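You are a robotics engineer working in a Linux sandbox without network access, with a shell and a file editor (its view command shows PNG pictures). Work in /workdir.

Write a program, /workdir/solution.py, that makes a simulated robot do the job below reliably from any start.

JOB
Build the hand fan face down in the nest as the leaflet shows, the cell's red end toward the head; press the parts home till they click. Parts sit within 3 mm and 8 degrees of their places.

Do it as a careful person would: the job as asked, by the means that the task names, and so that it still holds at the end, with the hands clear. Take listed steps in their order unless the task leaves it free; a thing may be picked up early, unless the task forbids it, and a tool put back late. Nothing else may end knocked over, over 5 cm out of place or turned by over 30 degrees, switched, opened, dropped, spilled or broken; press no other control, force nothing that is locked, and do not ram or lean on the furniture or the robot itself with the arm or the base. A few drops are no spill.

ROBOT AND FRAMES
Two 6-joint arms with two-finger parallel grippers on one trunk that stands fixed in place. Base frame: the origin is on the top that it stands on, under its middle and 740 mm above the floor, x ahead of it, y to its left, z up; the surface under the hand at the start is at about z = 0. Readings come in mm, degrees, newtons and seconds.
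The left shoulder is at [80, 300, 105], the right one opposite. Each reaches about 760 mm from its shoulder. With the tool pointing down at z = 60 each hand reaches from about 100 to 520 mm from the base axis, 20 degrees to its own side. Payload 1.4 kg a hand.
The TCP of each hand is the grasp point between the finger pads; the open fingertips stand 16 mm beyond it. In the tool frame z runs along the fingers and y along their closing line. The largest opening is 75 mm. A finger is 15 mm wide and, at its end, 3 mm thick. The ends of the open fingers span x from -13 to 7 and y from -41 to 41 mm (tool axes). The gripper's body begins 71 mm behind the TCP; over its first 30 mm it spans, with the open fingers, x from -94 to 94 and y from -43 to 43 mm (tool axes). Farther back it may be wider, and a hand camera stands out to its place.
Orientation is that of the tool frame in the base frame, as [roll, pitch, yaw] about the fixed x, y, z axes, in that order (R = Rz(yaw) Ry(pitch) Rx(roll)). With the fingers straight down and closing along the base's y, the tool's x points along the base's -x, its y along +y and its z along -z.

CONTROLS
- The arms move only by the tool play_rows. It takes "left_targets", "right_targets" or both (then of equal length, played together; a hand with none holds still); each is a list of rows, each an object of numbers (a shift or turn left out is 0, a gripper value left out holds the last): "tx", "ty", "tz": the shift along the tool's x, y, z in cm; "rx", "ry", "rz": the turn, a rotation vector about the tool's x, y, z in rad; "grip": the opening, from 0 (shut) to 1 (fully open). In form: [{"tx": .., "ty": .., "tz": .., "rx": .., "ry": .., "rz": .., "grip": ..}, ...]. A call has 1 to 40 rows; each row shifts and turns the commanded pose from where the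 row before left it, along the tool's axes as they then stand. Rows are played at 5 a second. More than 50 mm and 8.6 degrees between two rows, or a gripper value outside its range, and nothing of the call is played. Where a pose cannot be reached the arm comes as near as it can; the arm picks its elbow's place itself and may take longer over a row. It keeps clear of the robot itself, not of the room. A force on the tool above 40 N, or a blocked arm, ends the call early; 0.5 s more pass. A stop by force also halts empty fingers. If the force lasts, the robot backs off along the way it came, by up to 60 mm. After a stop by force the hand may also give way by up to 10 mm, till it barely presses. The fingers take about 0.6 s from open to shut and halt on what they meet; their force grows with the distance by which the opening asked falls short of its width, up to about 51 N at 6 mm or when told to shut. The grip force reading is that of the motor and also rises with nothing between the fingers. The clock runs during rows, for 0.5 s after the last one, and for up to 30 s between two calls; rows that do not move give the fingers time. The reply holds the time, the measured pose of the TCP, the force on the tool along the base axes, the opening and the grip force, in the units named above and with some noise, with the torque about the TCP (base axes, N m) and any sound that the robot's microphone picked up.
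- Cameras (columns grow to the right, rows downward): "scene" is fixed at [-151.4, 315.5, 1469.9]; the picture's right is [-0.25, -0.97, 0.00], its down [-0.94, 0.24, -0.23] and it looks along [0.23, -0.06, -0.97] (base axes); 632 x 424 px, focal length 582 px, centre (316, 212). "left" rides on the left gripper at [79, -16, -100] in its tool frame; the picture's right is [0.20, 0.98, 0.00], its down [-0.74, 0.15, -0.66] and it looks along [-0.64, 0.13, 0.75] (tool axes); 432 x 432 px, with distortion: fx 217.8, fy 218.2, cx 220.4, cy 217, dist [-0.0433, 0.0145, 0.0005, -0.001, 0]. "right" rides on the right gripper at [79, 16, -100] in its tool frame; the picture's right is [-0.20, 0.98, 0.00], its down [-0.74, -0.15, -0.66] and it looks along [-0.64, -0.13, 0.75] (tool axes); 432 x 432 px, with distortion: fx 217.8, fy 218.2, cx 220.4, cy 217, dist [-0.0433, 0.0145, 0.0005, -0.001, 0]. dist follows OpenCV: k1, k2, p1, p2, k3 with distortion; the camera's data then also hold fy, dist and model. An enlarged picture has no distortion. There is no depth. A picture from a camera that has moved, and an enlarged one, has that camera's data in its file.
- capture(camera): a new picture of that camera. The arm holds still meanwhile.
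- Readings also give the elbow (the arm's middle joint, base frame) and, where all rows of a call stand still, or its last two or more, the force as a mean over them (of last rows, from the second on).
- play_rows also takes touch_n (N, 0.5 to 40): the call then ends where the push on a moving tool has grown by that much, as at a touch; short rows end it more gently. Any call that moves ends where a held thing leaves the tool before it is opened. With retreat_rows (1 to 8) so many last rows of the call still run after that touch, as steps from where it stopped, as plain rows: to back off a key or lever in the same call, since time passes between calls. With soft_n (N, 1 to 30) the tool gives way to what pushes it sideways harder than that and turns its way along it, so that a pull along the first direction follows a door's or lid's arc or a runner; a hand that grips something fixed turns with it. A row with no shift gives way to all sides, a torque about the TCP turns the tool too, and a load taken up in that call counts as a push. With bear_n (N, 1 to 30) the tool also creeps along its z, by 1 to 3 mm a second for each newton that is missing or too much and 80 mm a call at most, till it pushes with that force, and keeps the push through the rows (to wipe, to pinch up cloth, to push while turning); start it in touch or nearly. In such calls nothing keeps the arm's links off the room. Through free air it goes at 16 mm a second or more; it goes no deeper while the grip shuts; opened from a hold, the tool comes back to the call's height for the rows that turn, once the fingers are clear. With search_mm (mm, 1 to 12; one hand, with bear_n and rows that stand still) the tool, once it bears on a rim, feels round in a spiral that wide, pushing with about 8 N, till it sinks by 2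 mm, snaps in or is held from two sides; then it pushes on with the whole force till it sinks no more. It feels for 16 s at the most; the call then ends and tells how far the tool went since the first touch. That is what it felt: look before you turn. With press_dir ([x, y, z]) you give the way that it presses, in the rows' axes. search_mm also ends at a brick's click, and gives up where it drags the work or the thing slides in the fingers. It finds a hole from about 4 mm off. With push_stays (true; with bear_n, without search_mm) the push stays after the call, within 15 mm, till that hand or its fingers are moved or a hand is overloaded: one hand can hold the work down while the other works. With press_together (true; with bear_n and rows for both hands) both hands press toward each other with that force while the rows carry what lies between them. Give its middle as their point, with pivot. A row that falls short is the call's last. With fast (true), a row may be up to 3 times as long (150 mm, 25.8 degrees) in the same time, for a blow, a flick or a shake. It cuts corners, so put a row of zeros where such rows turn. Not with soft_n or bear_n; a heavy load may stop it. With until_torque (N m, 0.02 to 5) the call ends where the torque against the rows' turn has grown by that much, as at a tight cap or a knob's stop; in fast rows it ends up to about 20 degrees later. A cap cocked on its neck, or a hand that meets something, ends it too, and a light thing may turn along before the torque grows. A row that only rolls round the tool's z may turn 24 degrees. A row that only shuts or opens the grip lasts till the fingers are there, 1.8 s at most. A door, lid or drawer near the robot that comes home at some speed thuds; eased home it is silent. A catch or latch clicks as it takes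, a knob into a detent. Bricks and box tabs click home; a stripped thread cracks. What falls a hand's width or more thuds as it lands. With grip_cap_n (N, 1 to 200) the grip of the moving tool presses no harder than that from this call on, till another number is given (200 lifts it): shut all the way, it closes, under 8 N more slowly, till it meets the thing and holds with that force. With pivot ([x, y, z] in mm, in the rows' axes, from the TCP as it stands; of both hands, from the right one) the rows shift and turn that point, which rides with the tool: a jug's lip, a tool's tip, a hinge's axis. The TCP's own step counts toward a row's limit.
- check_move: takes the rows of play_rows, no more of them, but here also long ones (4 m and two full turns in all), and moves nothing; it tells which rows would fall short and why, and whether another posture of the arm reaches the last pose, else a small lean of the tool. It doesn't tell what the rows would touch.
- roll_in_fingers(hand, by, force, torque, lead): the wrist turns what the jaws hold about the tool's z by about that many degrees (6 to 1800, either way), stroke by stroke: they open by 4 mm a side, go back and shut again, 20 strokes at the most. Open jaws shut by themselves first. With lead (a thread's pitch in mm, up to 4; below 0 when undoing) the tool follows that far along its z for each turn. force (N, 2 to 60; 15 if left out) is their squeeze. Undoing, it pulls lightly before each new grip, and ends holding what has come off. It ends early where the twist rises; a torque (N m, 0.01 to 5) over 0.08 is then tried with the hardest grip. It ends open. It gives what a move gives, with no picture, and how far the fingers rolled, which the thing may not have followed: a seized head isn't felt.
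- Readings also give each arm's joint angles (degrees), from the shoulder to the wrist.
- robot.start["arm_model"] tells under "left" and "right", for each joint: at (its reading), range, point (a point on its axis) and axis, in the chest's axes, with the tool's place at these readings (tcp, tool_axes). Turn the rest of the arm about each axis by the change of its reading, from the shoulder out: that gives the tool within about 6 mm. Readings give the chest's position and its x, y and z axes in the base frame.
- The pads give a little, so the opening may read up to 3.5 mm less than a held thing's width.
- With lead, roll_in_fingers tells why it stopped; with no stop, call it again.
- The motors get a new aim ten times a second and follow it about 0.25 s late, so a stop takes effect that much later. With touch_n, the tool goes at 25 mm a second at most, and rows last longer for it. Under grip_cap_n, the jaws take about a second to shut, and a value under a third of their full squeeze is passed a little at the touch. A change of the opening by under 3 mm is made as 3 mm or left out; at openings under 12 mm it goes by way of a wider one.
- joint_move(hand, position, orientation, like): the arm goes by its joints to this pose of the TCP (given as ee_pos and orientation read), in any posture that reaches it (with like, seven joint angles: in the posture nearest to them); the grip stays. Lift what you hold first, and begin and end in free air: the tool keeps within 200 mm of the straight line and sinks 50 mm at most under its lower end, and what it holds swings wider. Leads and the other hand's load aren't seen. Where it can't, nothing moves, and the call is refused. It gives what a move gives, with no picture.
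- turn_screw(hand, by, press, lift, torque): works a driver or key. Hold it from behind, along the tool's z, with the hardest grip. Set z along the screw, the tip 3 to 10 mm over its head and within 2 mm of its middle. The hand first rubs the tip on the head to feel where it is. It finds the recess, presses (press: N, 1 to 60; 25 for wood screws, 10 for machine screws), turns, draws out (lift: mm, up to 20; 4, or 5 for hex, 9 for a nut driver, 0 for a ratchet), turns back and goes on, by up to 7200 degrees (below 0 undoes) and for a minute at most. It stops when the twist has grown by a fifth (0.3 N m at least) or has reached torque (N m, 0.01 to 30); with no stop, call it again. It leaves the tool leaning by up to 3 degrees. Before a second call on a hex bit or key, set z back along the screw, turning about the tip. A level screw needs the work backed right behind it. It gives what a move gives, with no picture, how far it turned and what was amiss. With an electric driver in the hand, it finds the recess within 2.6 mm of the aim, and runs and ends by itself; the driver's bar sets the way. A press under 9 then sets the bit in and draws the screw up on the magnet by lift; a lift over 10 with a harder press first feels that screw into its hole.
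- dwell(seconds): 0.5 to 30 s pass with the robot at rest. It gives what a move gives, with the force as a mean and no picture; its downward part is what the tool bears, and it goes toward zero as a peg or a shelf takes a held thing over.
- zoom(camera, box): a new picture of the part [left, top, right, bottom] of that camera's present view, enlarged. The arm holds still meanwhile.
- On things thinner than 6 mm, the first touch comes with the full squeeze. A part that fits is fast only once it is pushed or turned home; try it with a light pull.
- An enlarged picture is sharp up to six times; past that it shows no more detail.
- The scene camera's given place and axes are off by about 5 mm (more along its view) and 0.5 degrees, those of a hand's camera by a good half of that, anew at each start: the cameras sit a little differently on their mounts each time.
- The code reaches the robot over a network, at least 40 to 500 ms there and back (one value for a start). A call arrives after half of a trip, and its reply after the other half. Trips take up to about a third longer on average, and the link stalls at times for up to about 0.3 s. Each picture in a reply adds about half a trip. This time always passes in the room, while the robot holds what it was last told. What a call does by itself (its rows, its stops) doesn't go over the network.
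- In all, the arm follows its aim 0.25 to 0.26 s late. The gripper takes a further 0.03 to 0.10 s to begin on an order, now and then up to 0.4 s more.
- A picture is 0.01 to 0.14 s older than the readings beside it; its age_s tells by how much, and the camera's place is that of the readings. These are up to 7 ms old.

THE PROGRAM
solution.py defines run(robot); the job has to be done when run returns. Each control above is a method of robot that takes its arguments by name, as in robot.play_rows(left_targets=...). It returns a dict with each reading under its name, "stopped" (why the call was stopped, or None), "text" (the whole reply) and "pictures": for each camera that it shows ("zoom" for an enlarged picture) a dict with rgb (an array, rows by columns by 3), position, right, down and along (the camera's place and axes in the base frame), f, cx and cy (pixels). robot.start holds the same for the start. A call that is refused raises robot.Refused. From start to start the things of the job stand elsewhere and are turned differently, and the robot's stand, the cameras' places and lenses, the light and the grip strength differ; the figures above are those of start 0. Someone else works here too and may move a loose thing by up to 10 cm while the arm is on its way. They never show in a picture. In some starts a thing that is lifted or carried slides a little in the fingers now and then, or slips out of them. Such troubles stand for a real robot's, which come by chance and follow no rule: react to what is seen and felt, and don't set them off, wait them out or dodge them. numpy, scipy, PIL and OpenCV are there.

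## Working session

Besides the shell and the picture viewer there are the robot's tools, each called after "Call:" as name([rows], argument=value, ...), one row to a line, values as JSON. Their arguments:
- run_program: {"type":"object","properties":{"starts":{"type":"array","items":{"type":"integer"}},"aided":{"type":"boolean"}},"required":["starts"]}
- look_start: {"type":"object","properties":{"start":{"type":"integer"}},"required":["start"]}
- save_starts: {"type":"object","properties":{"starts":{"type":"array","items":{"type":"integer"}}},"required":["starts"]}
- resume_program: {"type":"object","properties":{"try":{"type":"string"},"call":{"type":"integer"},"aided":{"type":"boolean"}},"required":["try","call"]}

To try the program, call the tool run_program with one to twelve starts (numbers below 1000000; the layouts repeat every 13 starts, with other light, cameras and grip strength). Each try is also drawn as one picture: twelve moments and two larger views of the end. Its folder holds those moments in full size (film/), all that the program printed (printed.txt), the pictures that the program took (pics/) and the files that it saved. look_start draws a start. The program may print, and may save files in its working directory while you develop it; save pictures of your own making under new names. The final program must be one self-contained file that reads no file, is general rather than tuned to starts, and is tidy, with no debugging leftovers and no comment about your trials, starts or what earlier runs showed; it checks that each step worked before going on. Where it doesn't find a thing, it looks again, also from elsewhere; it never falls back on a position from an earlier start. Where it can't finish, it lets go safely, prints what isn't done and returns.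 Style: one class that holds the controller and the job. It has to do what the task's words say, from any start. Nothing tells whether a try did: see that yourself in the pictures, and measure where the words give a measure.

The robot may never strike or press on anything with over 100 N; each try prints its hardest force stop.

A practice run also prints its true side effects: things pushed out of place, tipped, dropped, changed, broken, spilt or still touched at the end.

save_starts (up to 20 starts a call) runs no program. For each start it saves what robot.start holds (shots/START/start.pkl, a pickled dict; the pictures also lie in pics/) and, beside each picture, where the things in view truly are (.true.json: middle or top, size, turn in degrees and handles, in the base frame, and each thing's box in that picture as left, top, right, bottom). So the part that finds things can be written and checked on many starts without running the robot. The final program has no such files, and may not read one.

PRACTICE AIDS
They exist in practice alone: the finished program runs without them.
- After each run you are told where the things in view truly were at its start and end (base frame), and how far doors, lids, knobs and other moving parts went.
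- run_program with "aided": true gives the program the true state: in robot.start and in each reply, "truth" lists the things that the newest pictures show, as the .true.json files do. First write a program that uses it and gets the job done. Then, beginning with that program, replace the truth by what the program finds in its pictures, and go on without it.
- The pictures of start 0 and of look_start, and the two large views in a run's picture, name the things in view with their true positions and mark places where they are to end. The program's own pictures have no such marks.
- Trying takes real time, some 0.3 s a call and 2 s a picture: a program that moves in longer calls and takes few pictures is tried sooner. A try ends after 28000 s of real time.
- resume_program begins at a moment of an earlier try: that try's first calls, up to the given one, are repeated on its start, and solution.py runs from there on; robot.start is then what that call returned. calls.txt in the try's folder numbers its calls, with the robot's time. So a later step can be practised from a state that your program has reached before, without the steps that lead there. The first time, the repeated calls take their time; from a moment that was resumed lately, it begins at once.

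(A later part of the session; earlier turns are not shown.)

```bash
cd /workdir; cat src/e_job.py
```

```text
# ---------------------------------------------------------------- the job


class FanBuilder:
    """Controller of both arms and the job that they do."""

    def __init__(self, robot):
        self.robot = robot
        self.arms = [self.new_arm(side) for side in ("left", "right")]
        self.parts = new_parts()
        self.things = {part.name: part for part in [new_part("pallet", pallet(), 180), *self.parts]}
        self.places = {}
        self.built = {"nest": np.eye(4)}
        self.mast, self.assembly, self.nest, self.nest_sights = mast(), nest(), None, []
        self.mat, self.paper = (np.zeros(mat_points().shape[:2], kind) for kind in (bool, int))
        self.clicks = 0
        self.failed, self.doubts = [], []
        self.random = np.random.default_rng(0)
        self.remap()

    def new_arm(self, side):
        start = self.robot.start
        base = np.add(start["arm_model"][side]["point"][0], start["chest position"])[:2]
        arm = SimpleNamespace(side=side, base=base, outward=np.sign(base[1]), lens=start["pictures"][side], load=None,
                              lead=np.zeros(6), sag=np.zeros(6), play=np.zeros(6), errors=np.zeros(6),
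                              calibrated=False, bulk=None)
        arm.given = arm.build = SimpleNamespace(stand=pose([*base, 0]), flange=np.eye(4))
        arm.rest = joint_angles(arm.given, self.post(arm, 75 * arm.outward, 200, 130))
        self.read(arm, start)
        arm.home = arm.q
        arm.mount = inv(tool_pose(arm.given, arm.q)) @ camera_pose(arm.lens)
        return arm

    # ------------------------------------------------------------ moving

    def read(self, arm, reply):
        T = pose(reply[arm.side + "_ee_pos"], rot("xyz", reply[arm.side + "_orientation"]))
        arm.q, arm.width = joint_angles(arm.given, T), reply[arm.side + "_grip_width"]
        arm.force = np.array(reply[arm.side + "_wrist_force"])

    def joints(self, arm):
        """True joint angles."""
        return arm.q + arm.play + arm.errors

    def hand(self, arm):
        """True pose of the tool."""
        return tool_pose(arm.build, self.joints(arm))

    def play(self, arm, rows, **options):
        reply = self.robot.play_rows(**{arm.side + "_targets": rows}, **options)
        self.read(arm, reply)
        self.heard(reply) #D
        self.listen(reply)
        if arm.load and (arm.width < arm.load.width / 2 or "left the tool" in reply["text"]):
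            part, T = arm.load.part, self.hand(arm) @ arm.load.pose
            arm.lead = np.zeros(6)
            self.forget(part, apply(T, part.middle), T)
            self.let_go(arm, arm.width + 8, 25)
            raise RuntimeError("the %s slipped out of the fingers" % part.name)
        return reply

    def listen(self, reply):
        """Counts the catches that take and those that let go again."""
        for line in reply["text"].splitlines():
            if line.startswith("heard"):
                self.clicks += line.count("snap") + line.count("click") - line.count("pop")

    def command(self, arm, aims, still=0):
        """Plays joint aims (as the motors read them) as rows. The present aim lies arm.lead ahead of the reading."""
        poses = [tool_pose(arm.given, arm.q + arm.lead)]
        for q in aims:
            poses += straight(poses[-1], tool_pose(arm.given, q), 45, 8.3)
        steps = [np.r_[D[:3, 3] / 10, rotvec(D)].tolist() for A, B in zip(poses, poses[1:]) for D in [inv(A) @ B]]
        rows = [dict(zip(("tx", "ty", "tz", "rx", "ry", "rz"), step)) for step in steps] + [{}] * still
        for first in range(0, len(rows), 40):
            reply = self.play(arm, rows[first:first + 40])
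            if reply["stopped"] or "out of reach" in reply["text"]:
                arm.lead = np.zeros(6)
                return False
        arm.lead = aims[-1] - arm.q
        return True

    def rebase(self, arm, lead):
        """Puts all that the aim is ahead by, beyond the given lead, down to sag: later aims then make up for it."""
        arm.sag, arm.lead = arm.sag + arm.lead - lead, lead

    def follow(self, arm, path):
        """Moves through true joint angles in free air, each joint led by as much as its friction holds it back."""
        aims, lead, before = [], np.zeros(6), self.joints(arm)
        for q in path:
            step, before = q - before, q
            lead = np.clip(lead + step * 8, -FRICTION, FRICTION)
            arm.play = np.where(np.abs(step) > 0.02, -BACKLASH * np.sign(step), arm.play)
            aims.append(q - arm.errors - arm.play + lead)
        done = self.command(arm, aims, still=1)
        self.rebase(arm, lead * done)
        return done

    def slide(self, arm, T, step=15):
        return self.follow(arm, [joint_angles(arm.build, P) for P in straight(self.hand(arm), T, step)])

    def settle(self, arm, T, point=(0, 0, TIP), within=(0.6, 0.3, 0.3, 0.5), tries=8):
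        """Brings a point of the tool to where it is at T, using only the joints that move it most finely.

        within: how far off it may stay (mm) for the shoulder and two wrist joints, and (degrees) for the roll."""
        fine = [1, 3, 4, 5]
        for _ in range(tries):
            q, hand = self.joints(arm), self.hand(arm)
            J = jacobian(arm.build, q, apply(hand, point))[:, fine]
            roll = np.degrees(rotvec(inv(hand) @ T)[2])
            roll *= abs(roll) > within[3]
            step = np.linalg.solve(J[:, :3], apply(T, point) - apply(hand, point) - roll * J[:, 3])
            step = np.append(step * (np.abs(step) * np.linalg.norm(J[:, :3], axis=0) > within[:3]), roll)
            print("      settle", apply(T, point) - apply(hand, point), step) #D
            if not step.any():
                return True
            aim = np.zeros(6)
            aim[fine] = 0.85 * step
            lead = FRICTION * np.sign(aim)
            self.command(arm, [arm.q + aim + lead], still=1)
            self.rebase(arm, lead)
        return False

    def dipped(self, arm, q, depth):
        """Joint angles at which the shoulder alone has brought the fingertips lower by the depth."""
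        slope = jacobian(arm.build, q, apply(tool_pose(arm.build, q), [0, 0, TIP]))[2, 1]
        return q - np.eye(6)[1] * depth / slope

    def bear(self, arm, T, point, force):
        """Pushes down at a point that rides with the tool: the soft joints are aimed beyond the pose T."""
        q, start = joint_angles(arm.build, T), arm.q + arm.lead
        give = -force * jacobian(arm.build, q, apply(T, point))[2] / STIFFNESS
        aim = q - arm.errors - arm.play + give + np.clip(give, -FRICTION, FRICTION)
        return self.command(arm, np.linspace(start, aim, 2 + int(np.abs(aim - start).max() / 1.2))[1:], still=2)

    def relax(self, arm, strain=0):
        """Takes the push off, leaving the tool where it is. The strain is what passed for sag since the touch."""
        self.rebase(arm, arm.lead + strain)
        self.command(arm, np.linspace(arm.q + arm.lead, arm.q, 4)[1:], still=1)

    def stand(self, arm, row, **options):
        """Plays a row that leaves the aim as it is, and reads where the tool has come to rest."""
        aim = arm.q + arm.lead
        self.play(arm, [row], **options)
        arm.lead = aim - arm.q

    def grip(self, arm, width, force=200):
        self.stand(arm, {"grip": float(np.clip(width / 75, 0, 1))}, grip_cap_n=force)

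    # ------------------------------------------------------------ keeping clear

    def remap(self, without=(), also=()):
        """Maps the heights of all that is known."""
        heights = np.float32(behind_mat(self.mat, self.paper, 415))
        paint_heights(heights, self.mast, np.eye(4))
        self.no_mat = cv2.dilate(np.uint8(heights > 0), round_kernel(6))
        foot = solid([box(-36, 36, -100, 100, 0, 0.3), box(-24, 24, -80, 80, 0, 20), disc(36, 0, 70)])
        for shape, T in [*[(foot, pose([*arm.base, 0])) for arm in self.arms], *self.standing(without), *also]:
            paint_heights(heights, shape, T)
        self.maps = widened(heights)

    def standing(self, without=()):
        """Shapes and poses of the assembly and the loose things."""
        loose = [(self.things[name].shape, T) for name, T in self.places.items() if name not in without]
        return loose + [(self.assembly, self.nest)] * (self.nest is not None and "nest" not in without)

    def finger_room(self, T, width, margin):
        return headroom(self.maps[margin], apply(T, both_fingers(width)))

    def other(self, arm):
        return next(other for other in self.arms if other is not arm)

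    def room_beside(self, arm, points):
        """How far points are from the other arm, which is parked unless its bulk is noted."""
        other = self.other(arm)
        if other.bulk is None:
            return room_from_arm(other, other.rest, points).min()
        return min(room_from_arm(other, other.q, points).min(), other.bulk.query(points)[0].min() - 12)

    def body_room(self, arm, q, T, width, margin):
        """Room above the mapped things and beside the other arm, to which the robot's own limit goes by the readings."""
        points, both = arm_points(arm.build, q, T, width), both_fingers(width, 4)
        beside = self.room_beside(arm, np.vstack([points, apply(T, both)]))
        if beside < 35:
            as_read = apply(tool_pose(arm.given, q - arm.errors), both)
            beside = min(beside, room_from_arm(self.other(arm), self.other(arm).rest, as_read).min())
        return min(headroom(self.maps[margin], points), beside - margin / 2)

    def airy(self, arm, q, margin):
        """Whether the arm and what it holds are clear of everything by the margin."""
        T, gap = tool_pose(arm.build, q), min(margin, 10)
        if room_in_joints(arm, q) < 1 or room_from_self(arm, q, arm.width) < 3 + gap / 2:
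            return False
        if min(self.body_room(arm, q, T, arm.width, margin), self.finger_room(T, arm.width, margin)) < gap:
            return False
        return arm.load is None or headroom(self.maps[margin], apply(T @ arm.load.pose, arm.load.part.shape.V)) > gap

    def eased(self, arm, T):
        """Joint angles for a pose on the way; where the wrist cannot bend enough, the tool leans outward."""
        return np.minimum(joint_angles(arm.build, T), arm.errors + [np.inf, np.inf, np.inf, 84, np.inf, np.inf])

    def swing(self, arm, a, b):
        """Joint angles from a (left out) to b, the tool keeping to an even slope."""
        heights = [tool_pose(arm.build, q)[2, 3] for q in (a, b)]
        for n in range(int(np.abs(b - a).max() / 9) + 1, 200):
            poses = [tool_pose(arm.build, a + (b - a) * k / n) for k in range(n + 1)]
            for T, z in zip(poses, np.linspace(*heights, n + 1)):
                T[2, 3] = z
            steps = np.array([offset(A, B) for A, B in zip(poses, poses[1:])])
            if np.linalg.norm(steps[:, :3], axis=1).max() < 32 and np.linalg.norm(steps[:, 3:], axis=1).max() < 0.12:
                return [self.eased(arm, T) for T in poses[1:]]

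    def clear_swing(self, arm, a, b, margin):
        return all(self.airy(arm, q, margin) for q in self.swing(arm, a, b)[::-1])

    def rise(self, arm, *poses):
        """Joint angles along straight lines through the poses, the first left out."""
        return [self.eased(arm, T) for A, B in zip(poses, poses[1:]) for T in straight(A, B, 20)]

    def way_out(self, arm, T, height, margin):
        """Joint angles from a pose out into free air: up to the height at least, and if need be toward open space."""
        roll = np.clip(joint_angles(arm.build, T)[5], -100, 100)
        haven = self.post(arm, self.bearing(arm, T[:3, 3]), 240, 130) @ spin("z", roll)
        for share in (0, 0.1, 0.2, 0.4, 0.7, 1):
            for z in np.arange(max(height, T[2, 3] + 15 * (share > 0)), 220, 12):
                above = raised(T, z - T[2, 3])
                out = nudged(above, share * offset(above, haven))
                if self.airy(arm, self.eased(arm, out), margin):
                    return self.rise(arm, T, above, out)
        return None

    def detour(self, arm, a, b, margin):
        """Stops on a free way between two postures, found among chance postures ever further from the direct one."""
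        trees = [[[a]], [[b]]]
        for n in range(500):
            stray = min(1, 0.15 + n / 200) * self.random.uniform(-1, 1, 6) * [220, 220, 100, 0.3, 0.5, 0.8]
            q = self.eased(arm, nudged(tool_pose(arm.build, a + (b - a) * self.random.random()), stray))
            if not self.airy(arm, q, margin):
                continue
            links = []
            for tree in trees:
                nearest = sorted(tree[1:], key=lambda stops: np.abs(stops[-1] - q).sum())[:2]
                for stops in tree[:1] + nearest:
                    if self.clear_swing(arm, stops[-1], q, margin):
                        tree.append(stops + [q])
                        links.append(tree[-1])
                        break
            if len(links) == 2:
                return links[0] + links[1][-2::-1]
        return None

    def route(self, arm, goal, margin):
        """A free way to the goal: up, across and down, or else round about.

        A load is carried low. An empty hand stays above any loose part, wherever that may lie by now."""
        start, last = self.hand(arm), [joint_angles(arm.build, goal)]
        least = 80 * (np.linalg.norm(offset(start, goal)[:2]) > 40 and not arm.load)
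        for height in np.arange(max(least, min(start[2, 3], goal[2, 3])), max(140, start[2, 3], goal[2, 3]) + 13, 12):
            A, B = (raised(T, max(0, height - T[2, 3])) for T in (start, goal))
            a, b = self.eased(arm, A), self.eased(arm, B)
            if self.airy(arm, a, margin) and self.clear_swing(arm, a, b, margin):
                return self.rise(arm, start, A) + self.swing(arm, a, b) + self.rise(arm, B, goal)[:-1] + last
        up, down = (self.way_out(arm, T, least, margin) for T in (start, goal))
        stops = up and down and self.detour(arm, up[-1], down[-1], margin)
        return stops and up + [q for a, b in zip(stops, stops[1:]) for q in self.swing(arm, a, b)] + down[::-1] + last

    def post(self, arm, bearing, radius, height, lean=0):
        """The tool pointing down, or leaning outward, square to the arm."""
        return pose([*arm.base, height]) @ spin("z", bearing) @ pose([radius, 0, 0]) @ DOWN @ spin("y", -lean)

    def bearing(self, arm, point):
        return np.degrees(np.arctan2(*(point[:2] - arm.base)[::-1]))

    def reach(self, arm, goal):
        """Takes the tool to the goal if there is a free way, and tells whether there was."""
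        other = self.other(arm)
        if not other.parked and other.bulk is None:
            self.park(other)
        path = self.route(arm, goal, 12) or self.route(arm, goal, 3) or self.route(arm, goal, 0)
        if path is None:
            print("NO WAY", arm.side, goal.round(4).tolist()) #D
            self.checkpoint("noway") #D
            return False
        arm.parked, arm.way_back = False, ([self.joints(arm)] + path)[::-1]
        path = [q for q, before in zip(path, [self.joints(arm)] + path) if np.abs(q - before).max() > 1e-3]
        if path and not self.follow(arm, path):
            self.back_off(arm)
            raise RuntimeError("the %s arm was stopped on its way" % arm.side)
        return True

    def back_off(self, arm):
        """Moves a stopped hand a little toward open space, so that its next way is another one."""
        T = self.hand(arm)
        toward = offset(T, self.post(arm, self.bearing(arm, T[:3, 3]), 240, 130))[:2]
        self.slide(arm, pose([*15 * unit(toward), 6]) @ T, 6)

    def travel(self, arm, goal):
        if not self.reach(arm, goal):
            raise RuntimeError("no free way for the %s arm" % arm.side)

    def park(self, arm):
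        self.travel(arm, tool_pose(arm.build, arm.rest))
        arm.parked = True

    # ------------------------------------------------------------ looking

    def zoom(self, camera, centre, half):
        reply = self.robot.zoom(camera=camera, box=[int(v) for v in (*centre - half, *centre + half)])
        self.heard(reply, True) #D
        self.listen(reply)
        return reply["pictures"]["zoom"]

    def look(self, arm, point=None, radius=None):
        """An enlarged picture of a ball round the point, or the whole view."""
        lens = arm.lens
        size = lens["rgb"].shape[0]
        centre, half = np.full(2, size / 2), size / 2
        if point is not None:
            X = apply(inv(self.hand(arm) @ arm.mount), point)
            ray = X[:2] / max(X[2], 1)
            half = int(np.clip(lens["f"] * radius / max(X[2], 1) * np.sqrt(1 + ray @ ray), size / 12, size / 2))
            centre = np.clip(ray * lens["f"] + [lens["cx"], lens["cy"]], half, size - half).astype(int)
        self.stand(arm, {})
        view = as_view(self.zoom(arm.side, centre, half), self.hand(arm) @ arm.mount)
        view.screens = [(gripper(arm.width, 1.0), self.hand(arm))]
        return view

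    def overhead(self, point=None, radius=None):
        """The scene camera's picture of the surroundings of a point, or its whole view."""
        lens = self.robot.start["pictures"]["scene"]
        size = np.array(lens["rgb"].shape[1::-1])
        centre = half = size / 2
        if point is not None:
            view = as_view(lens, camera_pose(lens))
            half = size * np.clip(radius * pixels_per_mm(view, point) / size[1], 1 / 12, 1 / 2)
            centre = np.clip(project(view, point), half, size - half)
        picture = self.zoom("scene", centre, half)
        return as_view(picture, camera_pose(picture))

    def note_mat(self, view, reach):
        """Marks where the view shows bare mat, and votes on whether the rest is paper or cardboard."""
        points = mat_points()
        uv = project(view, points).clip(-9, 9999)
        shown = (np.linalg.norm(points - view.T[:3, 3], axis=-1) < reach) & inside(view, uv)
        shown &= sample(np.float32(cv2.dilate(screened(view), round_kernel(8))), uv) == 0
        bare = sample(np.float32(green(view, 0.11)), uv) > 0.9
        r, _, b = sample(view.smooth, uv).transpose(2, 0, 1)
        self.mat |= shown & bare
        self.paper += (shown & ~bare) * np.where(r - b > 0.17 * (r + b), -3, r > 110)

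    # ------------------------------------------------------------ the nest, and what it tells of the arms

    def spot_nest(self, view, look, step):
        """Searches a wide view for the nest, round points a step apart, and checks the best guesses enlarged."""
        guesses = []
        for point in grid(range(120, 400, step), range(-400, 401, step), [0]):
            if inside(view, project(view, point)):
                poses = [pose(point) @ spin("z", a) @ pose([0, 60, 0]) for a in range(0, 360, 6)]
                guesses += [fit([(view, self.assembly)], T, [9, 9, 9, 2, 2, 5], 5, count=400)
                            for T in search(view, self.assembly, poses, 0.58 * step, 3, keep=2)]
        for guess in sorted(guesses, key=lambda g: -g.gain)[:3]:
            near = look(apply(guess.T, [0, -60, 10]), 140)
            seen = fit([(near, self.assembly)], guess.T, [9, 9, 12, 2, 2, 5], 5)
            print("nest guess", seen.T[:3, 3], heading(seen.T), seen.met) #D
            if seen.met > 0.45:
                return pose(ground(near, project(near, seen.T[:3, 3])), rot("z", heading(seen.T)))
        return None

    def seek_nest(self):
        """Looks for the nest with the hands' cameras."""
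        for bearing in (-30, 0, -60):
            for arm in self.arms:
                self.grip(arm, 0)
                self.travel(arm, self.post(arm, bearing * arm.outward, 250, 200, 15))
                T = self.spot_nest(self.look(arm), lambda point, radius: self.look(arm, point, radius), 65)
                if T is not None:
                    return T
        raise RuntimeError("the nest is not to be seen")

    def measure_mount(self, arm):
        """Finds how the camera sits on the hand from the outlines of the fingers; tells whether they were clear."""
        sights = []
        for width in (10, 70):
            self.grip(arm, width)
            for y in {0} if width < 20 else {-width / 2, width / 2}:
                view = self.look(arm, apply(self.hand(arm), [0, y, 8]), 20)
                view.T, view.screens = arm.mount, []
                shape = solid(fingers(arm.width, sections=FINGER[:4]))
                shape.sharp[:] = False
                sights.append((view, shape))
        self.grip(arm, 0)
        fits = []
        for shift in sorted(grid(range(-8, 9, 4), range(-8, 9, 4), [0]), key=np.linalg.norm):
            fits += [fit(sights, pose(arm.mount[:3, :3] @ (shift + [0, 0, depth])), [6, 6, 6, 0.25, 0.25, 0.25], 2.5,
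                         expected=np.eye(4)) for depth in (-8, 0, 8)]
            best = max(fits, key=lambda f: f.met)
            if best.met > 0.5:
                break
        print("mount", arm.side, offset(np.eye(4), best.T).round(3), best.met) #D
        if best.met > 0.35:
            arm.mount = inv(best.T) @ arm.mount
        return best.met > 0.35

    def views_of(self, arm, points, lowest, tries):
        """Postures in free air from which the hand's camera has the points in view, not too low in the picture."""
        found = []
        bounds = (-35, 150, 95, -15, -25, -70), (35, 400, 190, 15, 20, 70)
        for aside, radius, height, *turns in self.random.uniform(*bounds, (tries, 6)):
            T = self.post(arm, self.bearing(arm, points.mean(0)) + aside, radius, height) @ spin("xyz", turns)
            X = apply(inv(T @ arm.mount), points)
            rays = X[:, :2] / np.maximum(X[:, 2:], 1)
            if np.abs(rays).max() < 0.9 and rays[:, 1].max() < lowest and X[:, 2].mean() < 420:
                q = joint_angles(arm.build, T)
                found += [q] * bool(room_in_joints(arm, q) > 4 and self.airy(arm, q, 21))
        return found

    def viewpoints(self, arm, count):
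        """Postures, as unlike as may be, that show the nest."""
        found = np.array(self.views_of(arm, apply(self.nest, grid([-50, 50], [-165, 45], [10])), 0.45, 2500))
        if len(found) < count:
            raise RuntimeError("the %s hand cannot get a view of the nest" % arm.side)
        marks = np.c_[found[:, 1:3], found[:, 1:4].sum(1), found[:, 4:]] / [30, 40, 20, 15, 50]
        chosen = [np.argmin(np.linalg.norm(marks - marks.mean(0), axis=1))]
        while len(chosen) < count:
            chosen.append(np.argmax(np.linalg.norm(marks[:, None] - marks[chosen], axis=2).min(1)))
        return found[chosen[:1] + sorted(chosen[1:], key=lambda k: found[k, 5])]

    def calibrate(self, arm):
        """Looks at the nest from several postures to learn the errors of the arm's readings."""
        for q in self.viewpoints(arm, 8):
            if not (self.airy(arm, q, 6) and self.reach(arm, tool_pose(arm.build, q))):
                continue
            arm.calibrated = arm.calibrated or self.measure_mount(arm)
            if not arm.calibrated:
                continue
            known = sum(sight[0] is arm for sight in self.nest_sights)
            view = self.look(arm, apply(self.nest, [0, -60, 10]), 115 if known else 150)
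            self.keep(view, "calib") #D
            guesses = search(view, self.assembly, [self.nest @ spin("z", a) for a in (-6, -3, 0, 3, 6)],
                             20 if known else 55, 2)
            seen = best_fit(view, self.assembly, guesses, [20, 20, 20, 4, 4, 4], 5)
            if seen.met > 0.4:
                spread = 1.5 * seen.spread + spread_of([0.5, 0.5, 0.4, 0.1, 0.1, 0.1])
                weight = np.linalg.cholesky(np.linalg.inv(spread)).T
                self.nest_sights.append((arm, arm.q + arm.play, inv(view.T) @ seen.T, weight))
                self.solve_errors()
        print(arm.side, "errors", arm.errors, "flange", arm.build.flange[:3, 3], "stand", arm.build.stand[:3, 3], "sights", len(self.nest_sights)) #D
        if sum(sight[0] is arm for sight in self.nest_sights) < 3:
            raise RuntimeError("the %s hand's camera does not recognise the nest" % arm.side)
        self.remap()

    def solve_errors(self):
        """Joint errors, builds and the nest's pose that agree best with all sights of the nest.

        These leave a common shift open; it is fixed by taking the first reading of each hand as about right."""
        arms = [arm for arm in self.arms if arm.calibrated]
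        sigma = np.r_[0.7, 0.7, 1, 2, 2, 2, 0.7, 0.4, 1.2, np.radians([0.25] * 3), 8, 2, 4, 0.7, 0.7]

        def adopt(x):
            self.nest = pose([x[0], x[1], 0], rot("z", x[2]))
            for arm, values in zip(arms, x[3:].reshape(len(arms), -1) * sigma):
                arm.errors = values[:6]
                arm.build = SimpleNamespace(stand=arm.given.stand @ pose(values[12:15], rot("xy", values[15:])),
                                            flange=pose(values[6:9], turn(values[9:12])))

        def misses(x):
            adopt(x)
            at_home = [offset(tool_pose(arm.given, arm.home), tool_pose(arm.build, arm.home + arm.errors))[:2] / [2, 4]
                       for arm in arms]
            return np.concatenate([x[3:], *at_home] + [
                weight @ offset(self.nest, tool_pose(arm.build, q + arm.errors) @ arm.mount @ seen)
                for arm, q, seen, weight in self.nest_sights])

        start = np.r_[self.nest[:2, 3], heading(self.nest), np.zeros(len(sigma) * len(arms))]
        adopt(least_squares(misses, start, loss="soft_l1", f_scale=2.5).x)

    def get_ready(self):
        """Draws the hands back from the leaflet, finds the nest and gets to know both arms."""
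        for arm in self.arms:
            self.slide(arm, self.post(arm, 0, 185, 130), 30)
            arm.parked = True
        for arm in self.arms:
            self.park(arm)
        view = self.overhead()
        rough = self.spot_nest(view, self.overhead, 200)
        self.note_mat(view, np.inf)
        self.nest = self.seek_nest() if rough is None else rough
        self.remap()
        self.arms.sort(key=lambda arm: np.linalg.norm(arm.base - self.nest[:2, 3]))
        for arm in self.arms:
            self.calibrate(arm)
        self.mat[:], self.paper[:] = False, 0
        if rough is not None:
            view.T = self.nest @ inv(rough) @ view.T
            self.note_mat(view, np.inf)
        self.remap()
```

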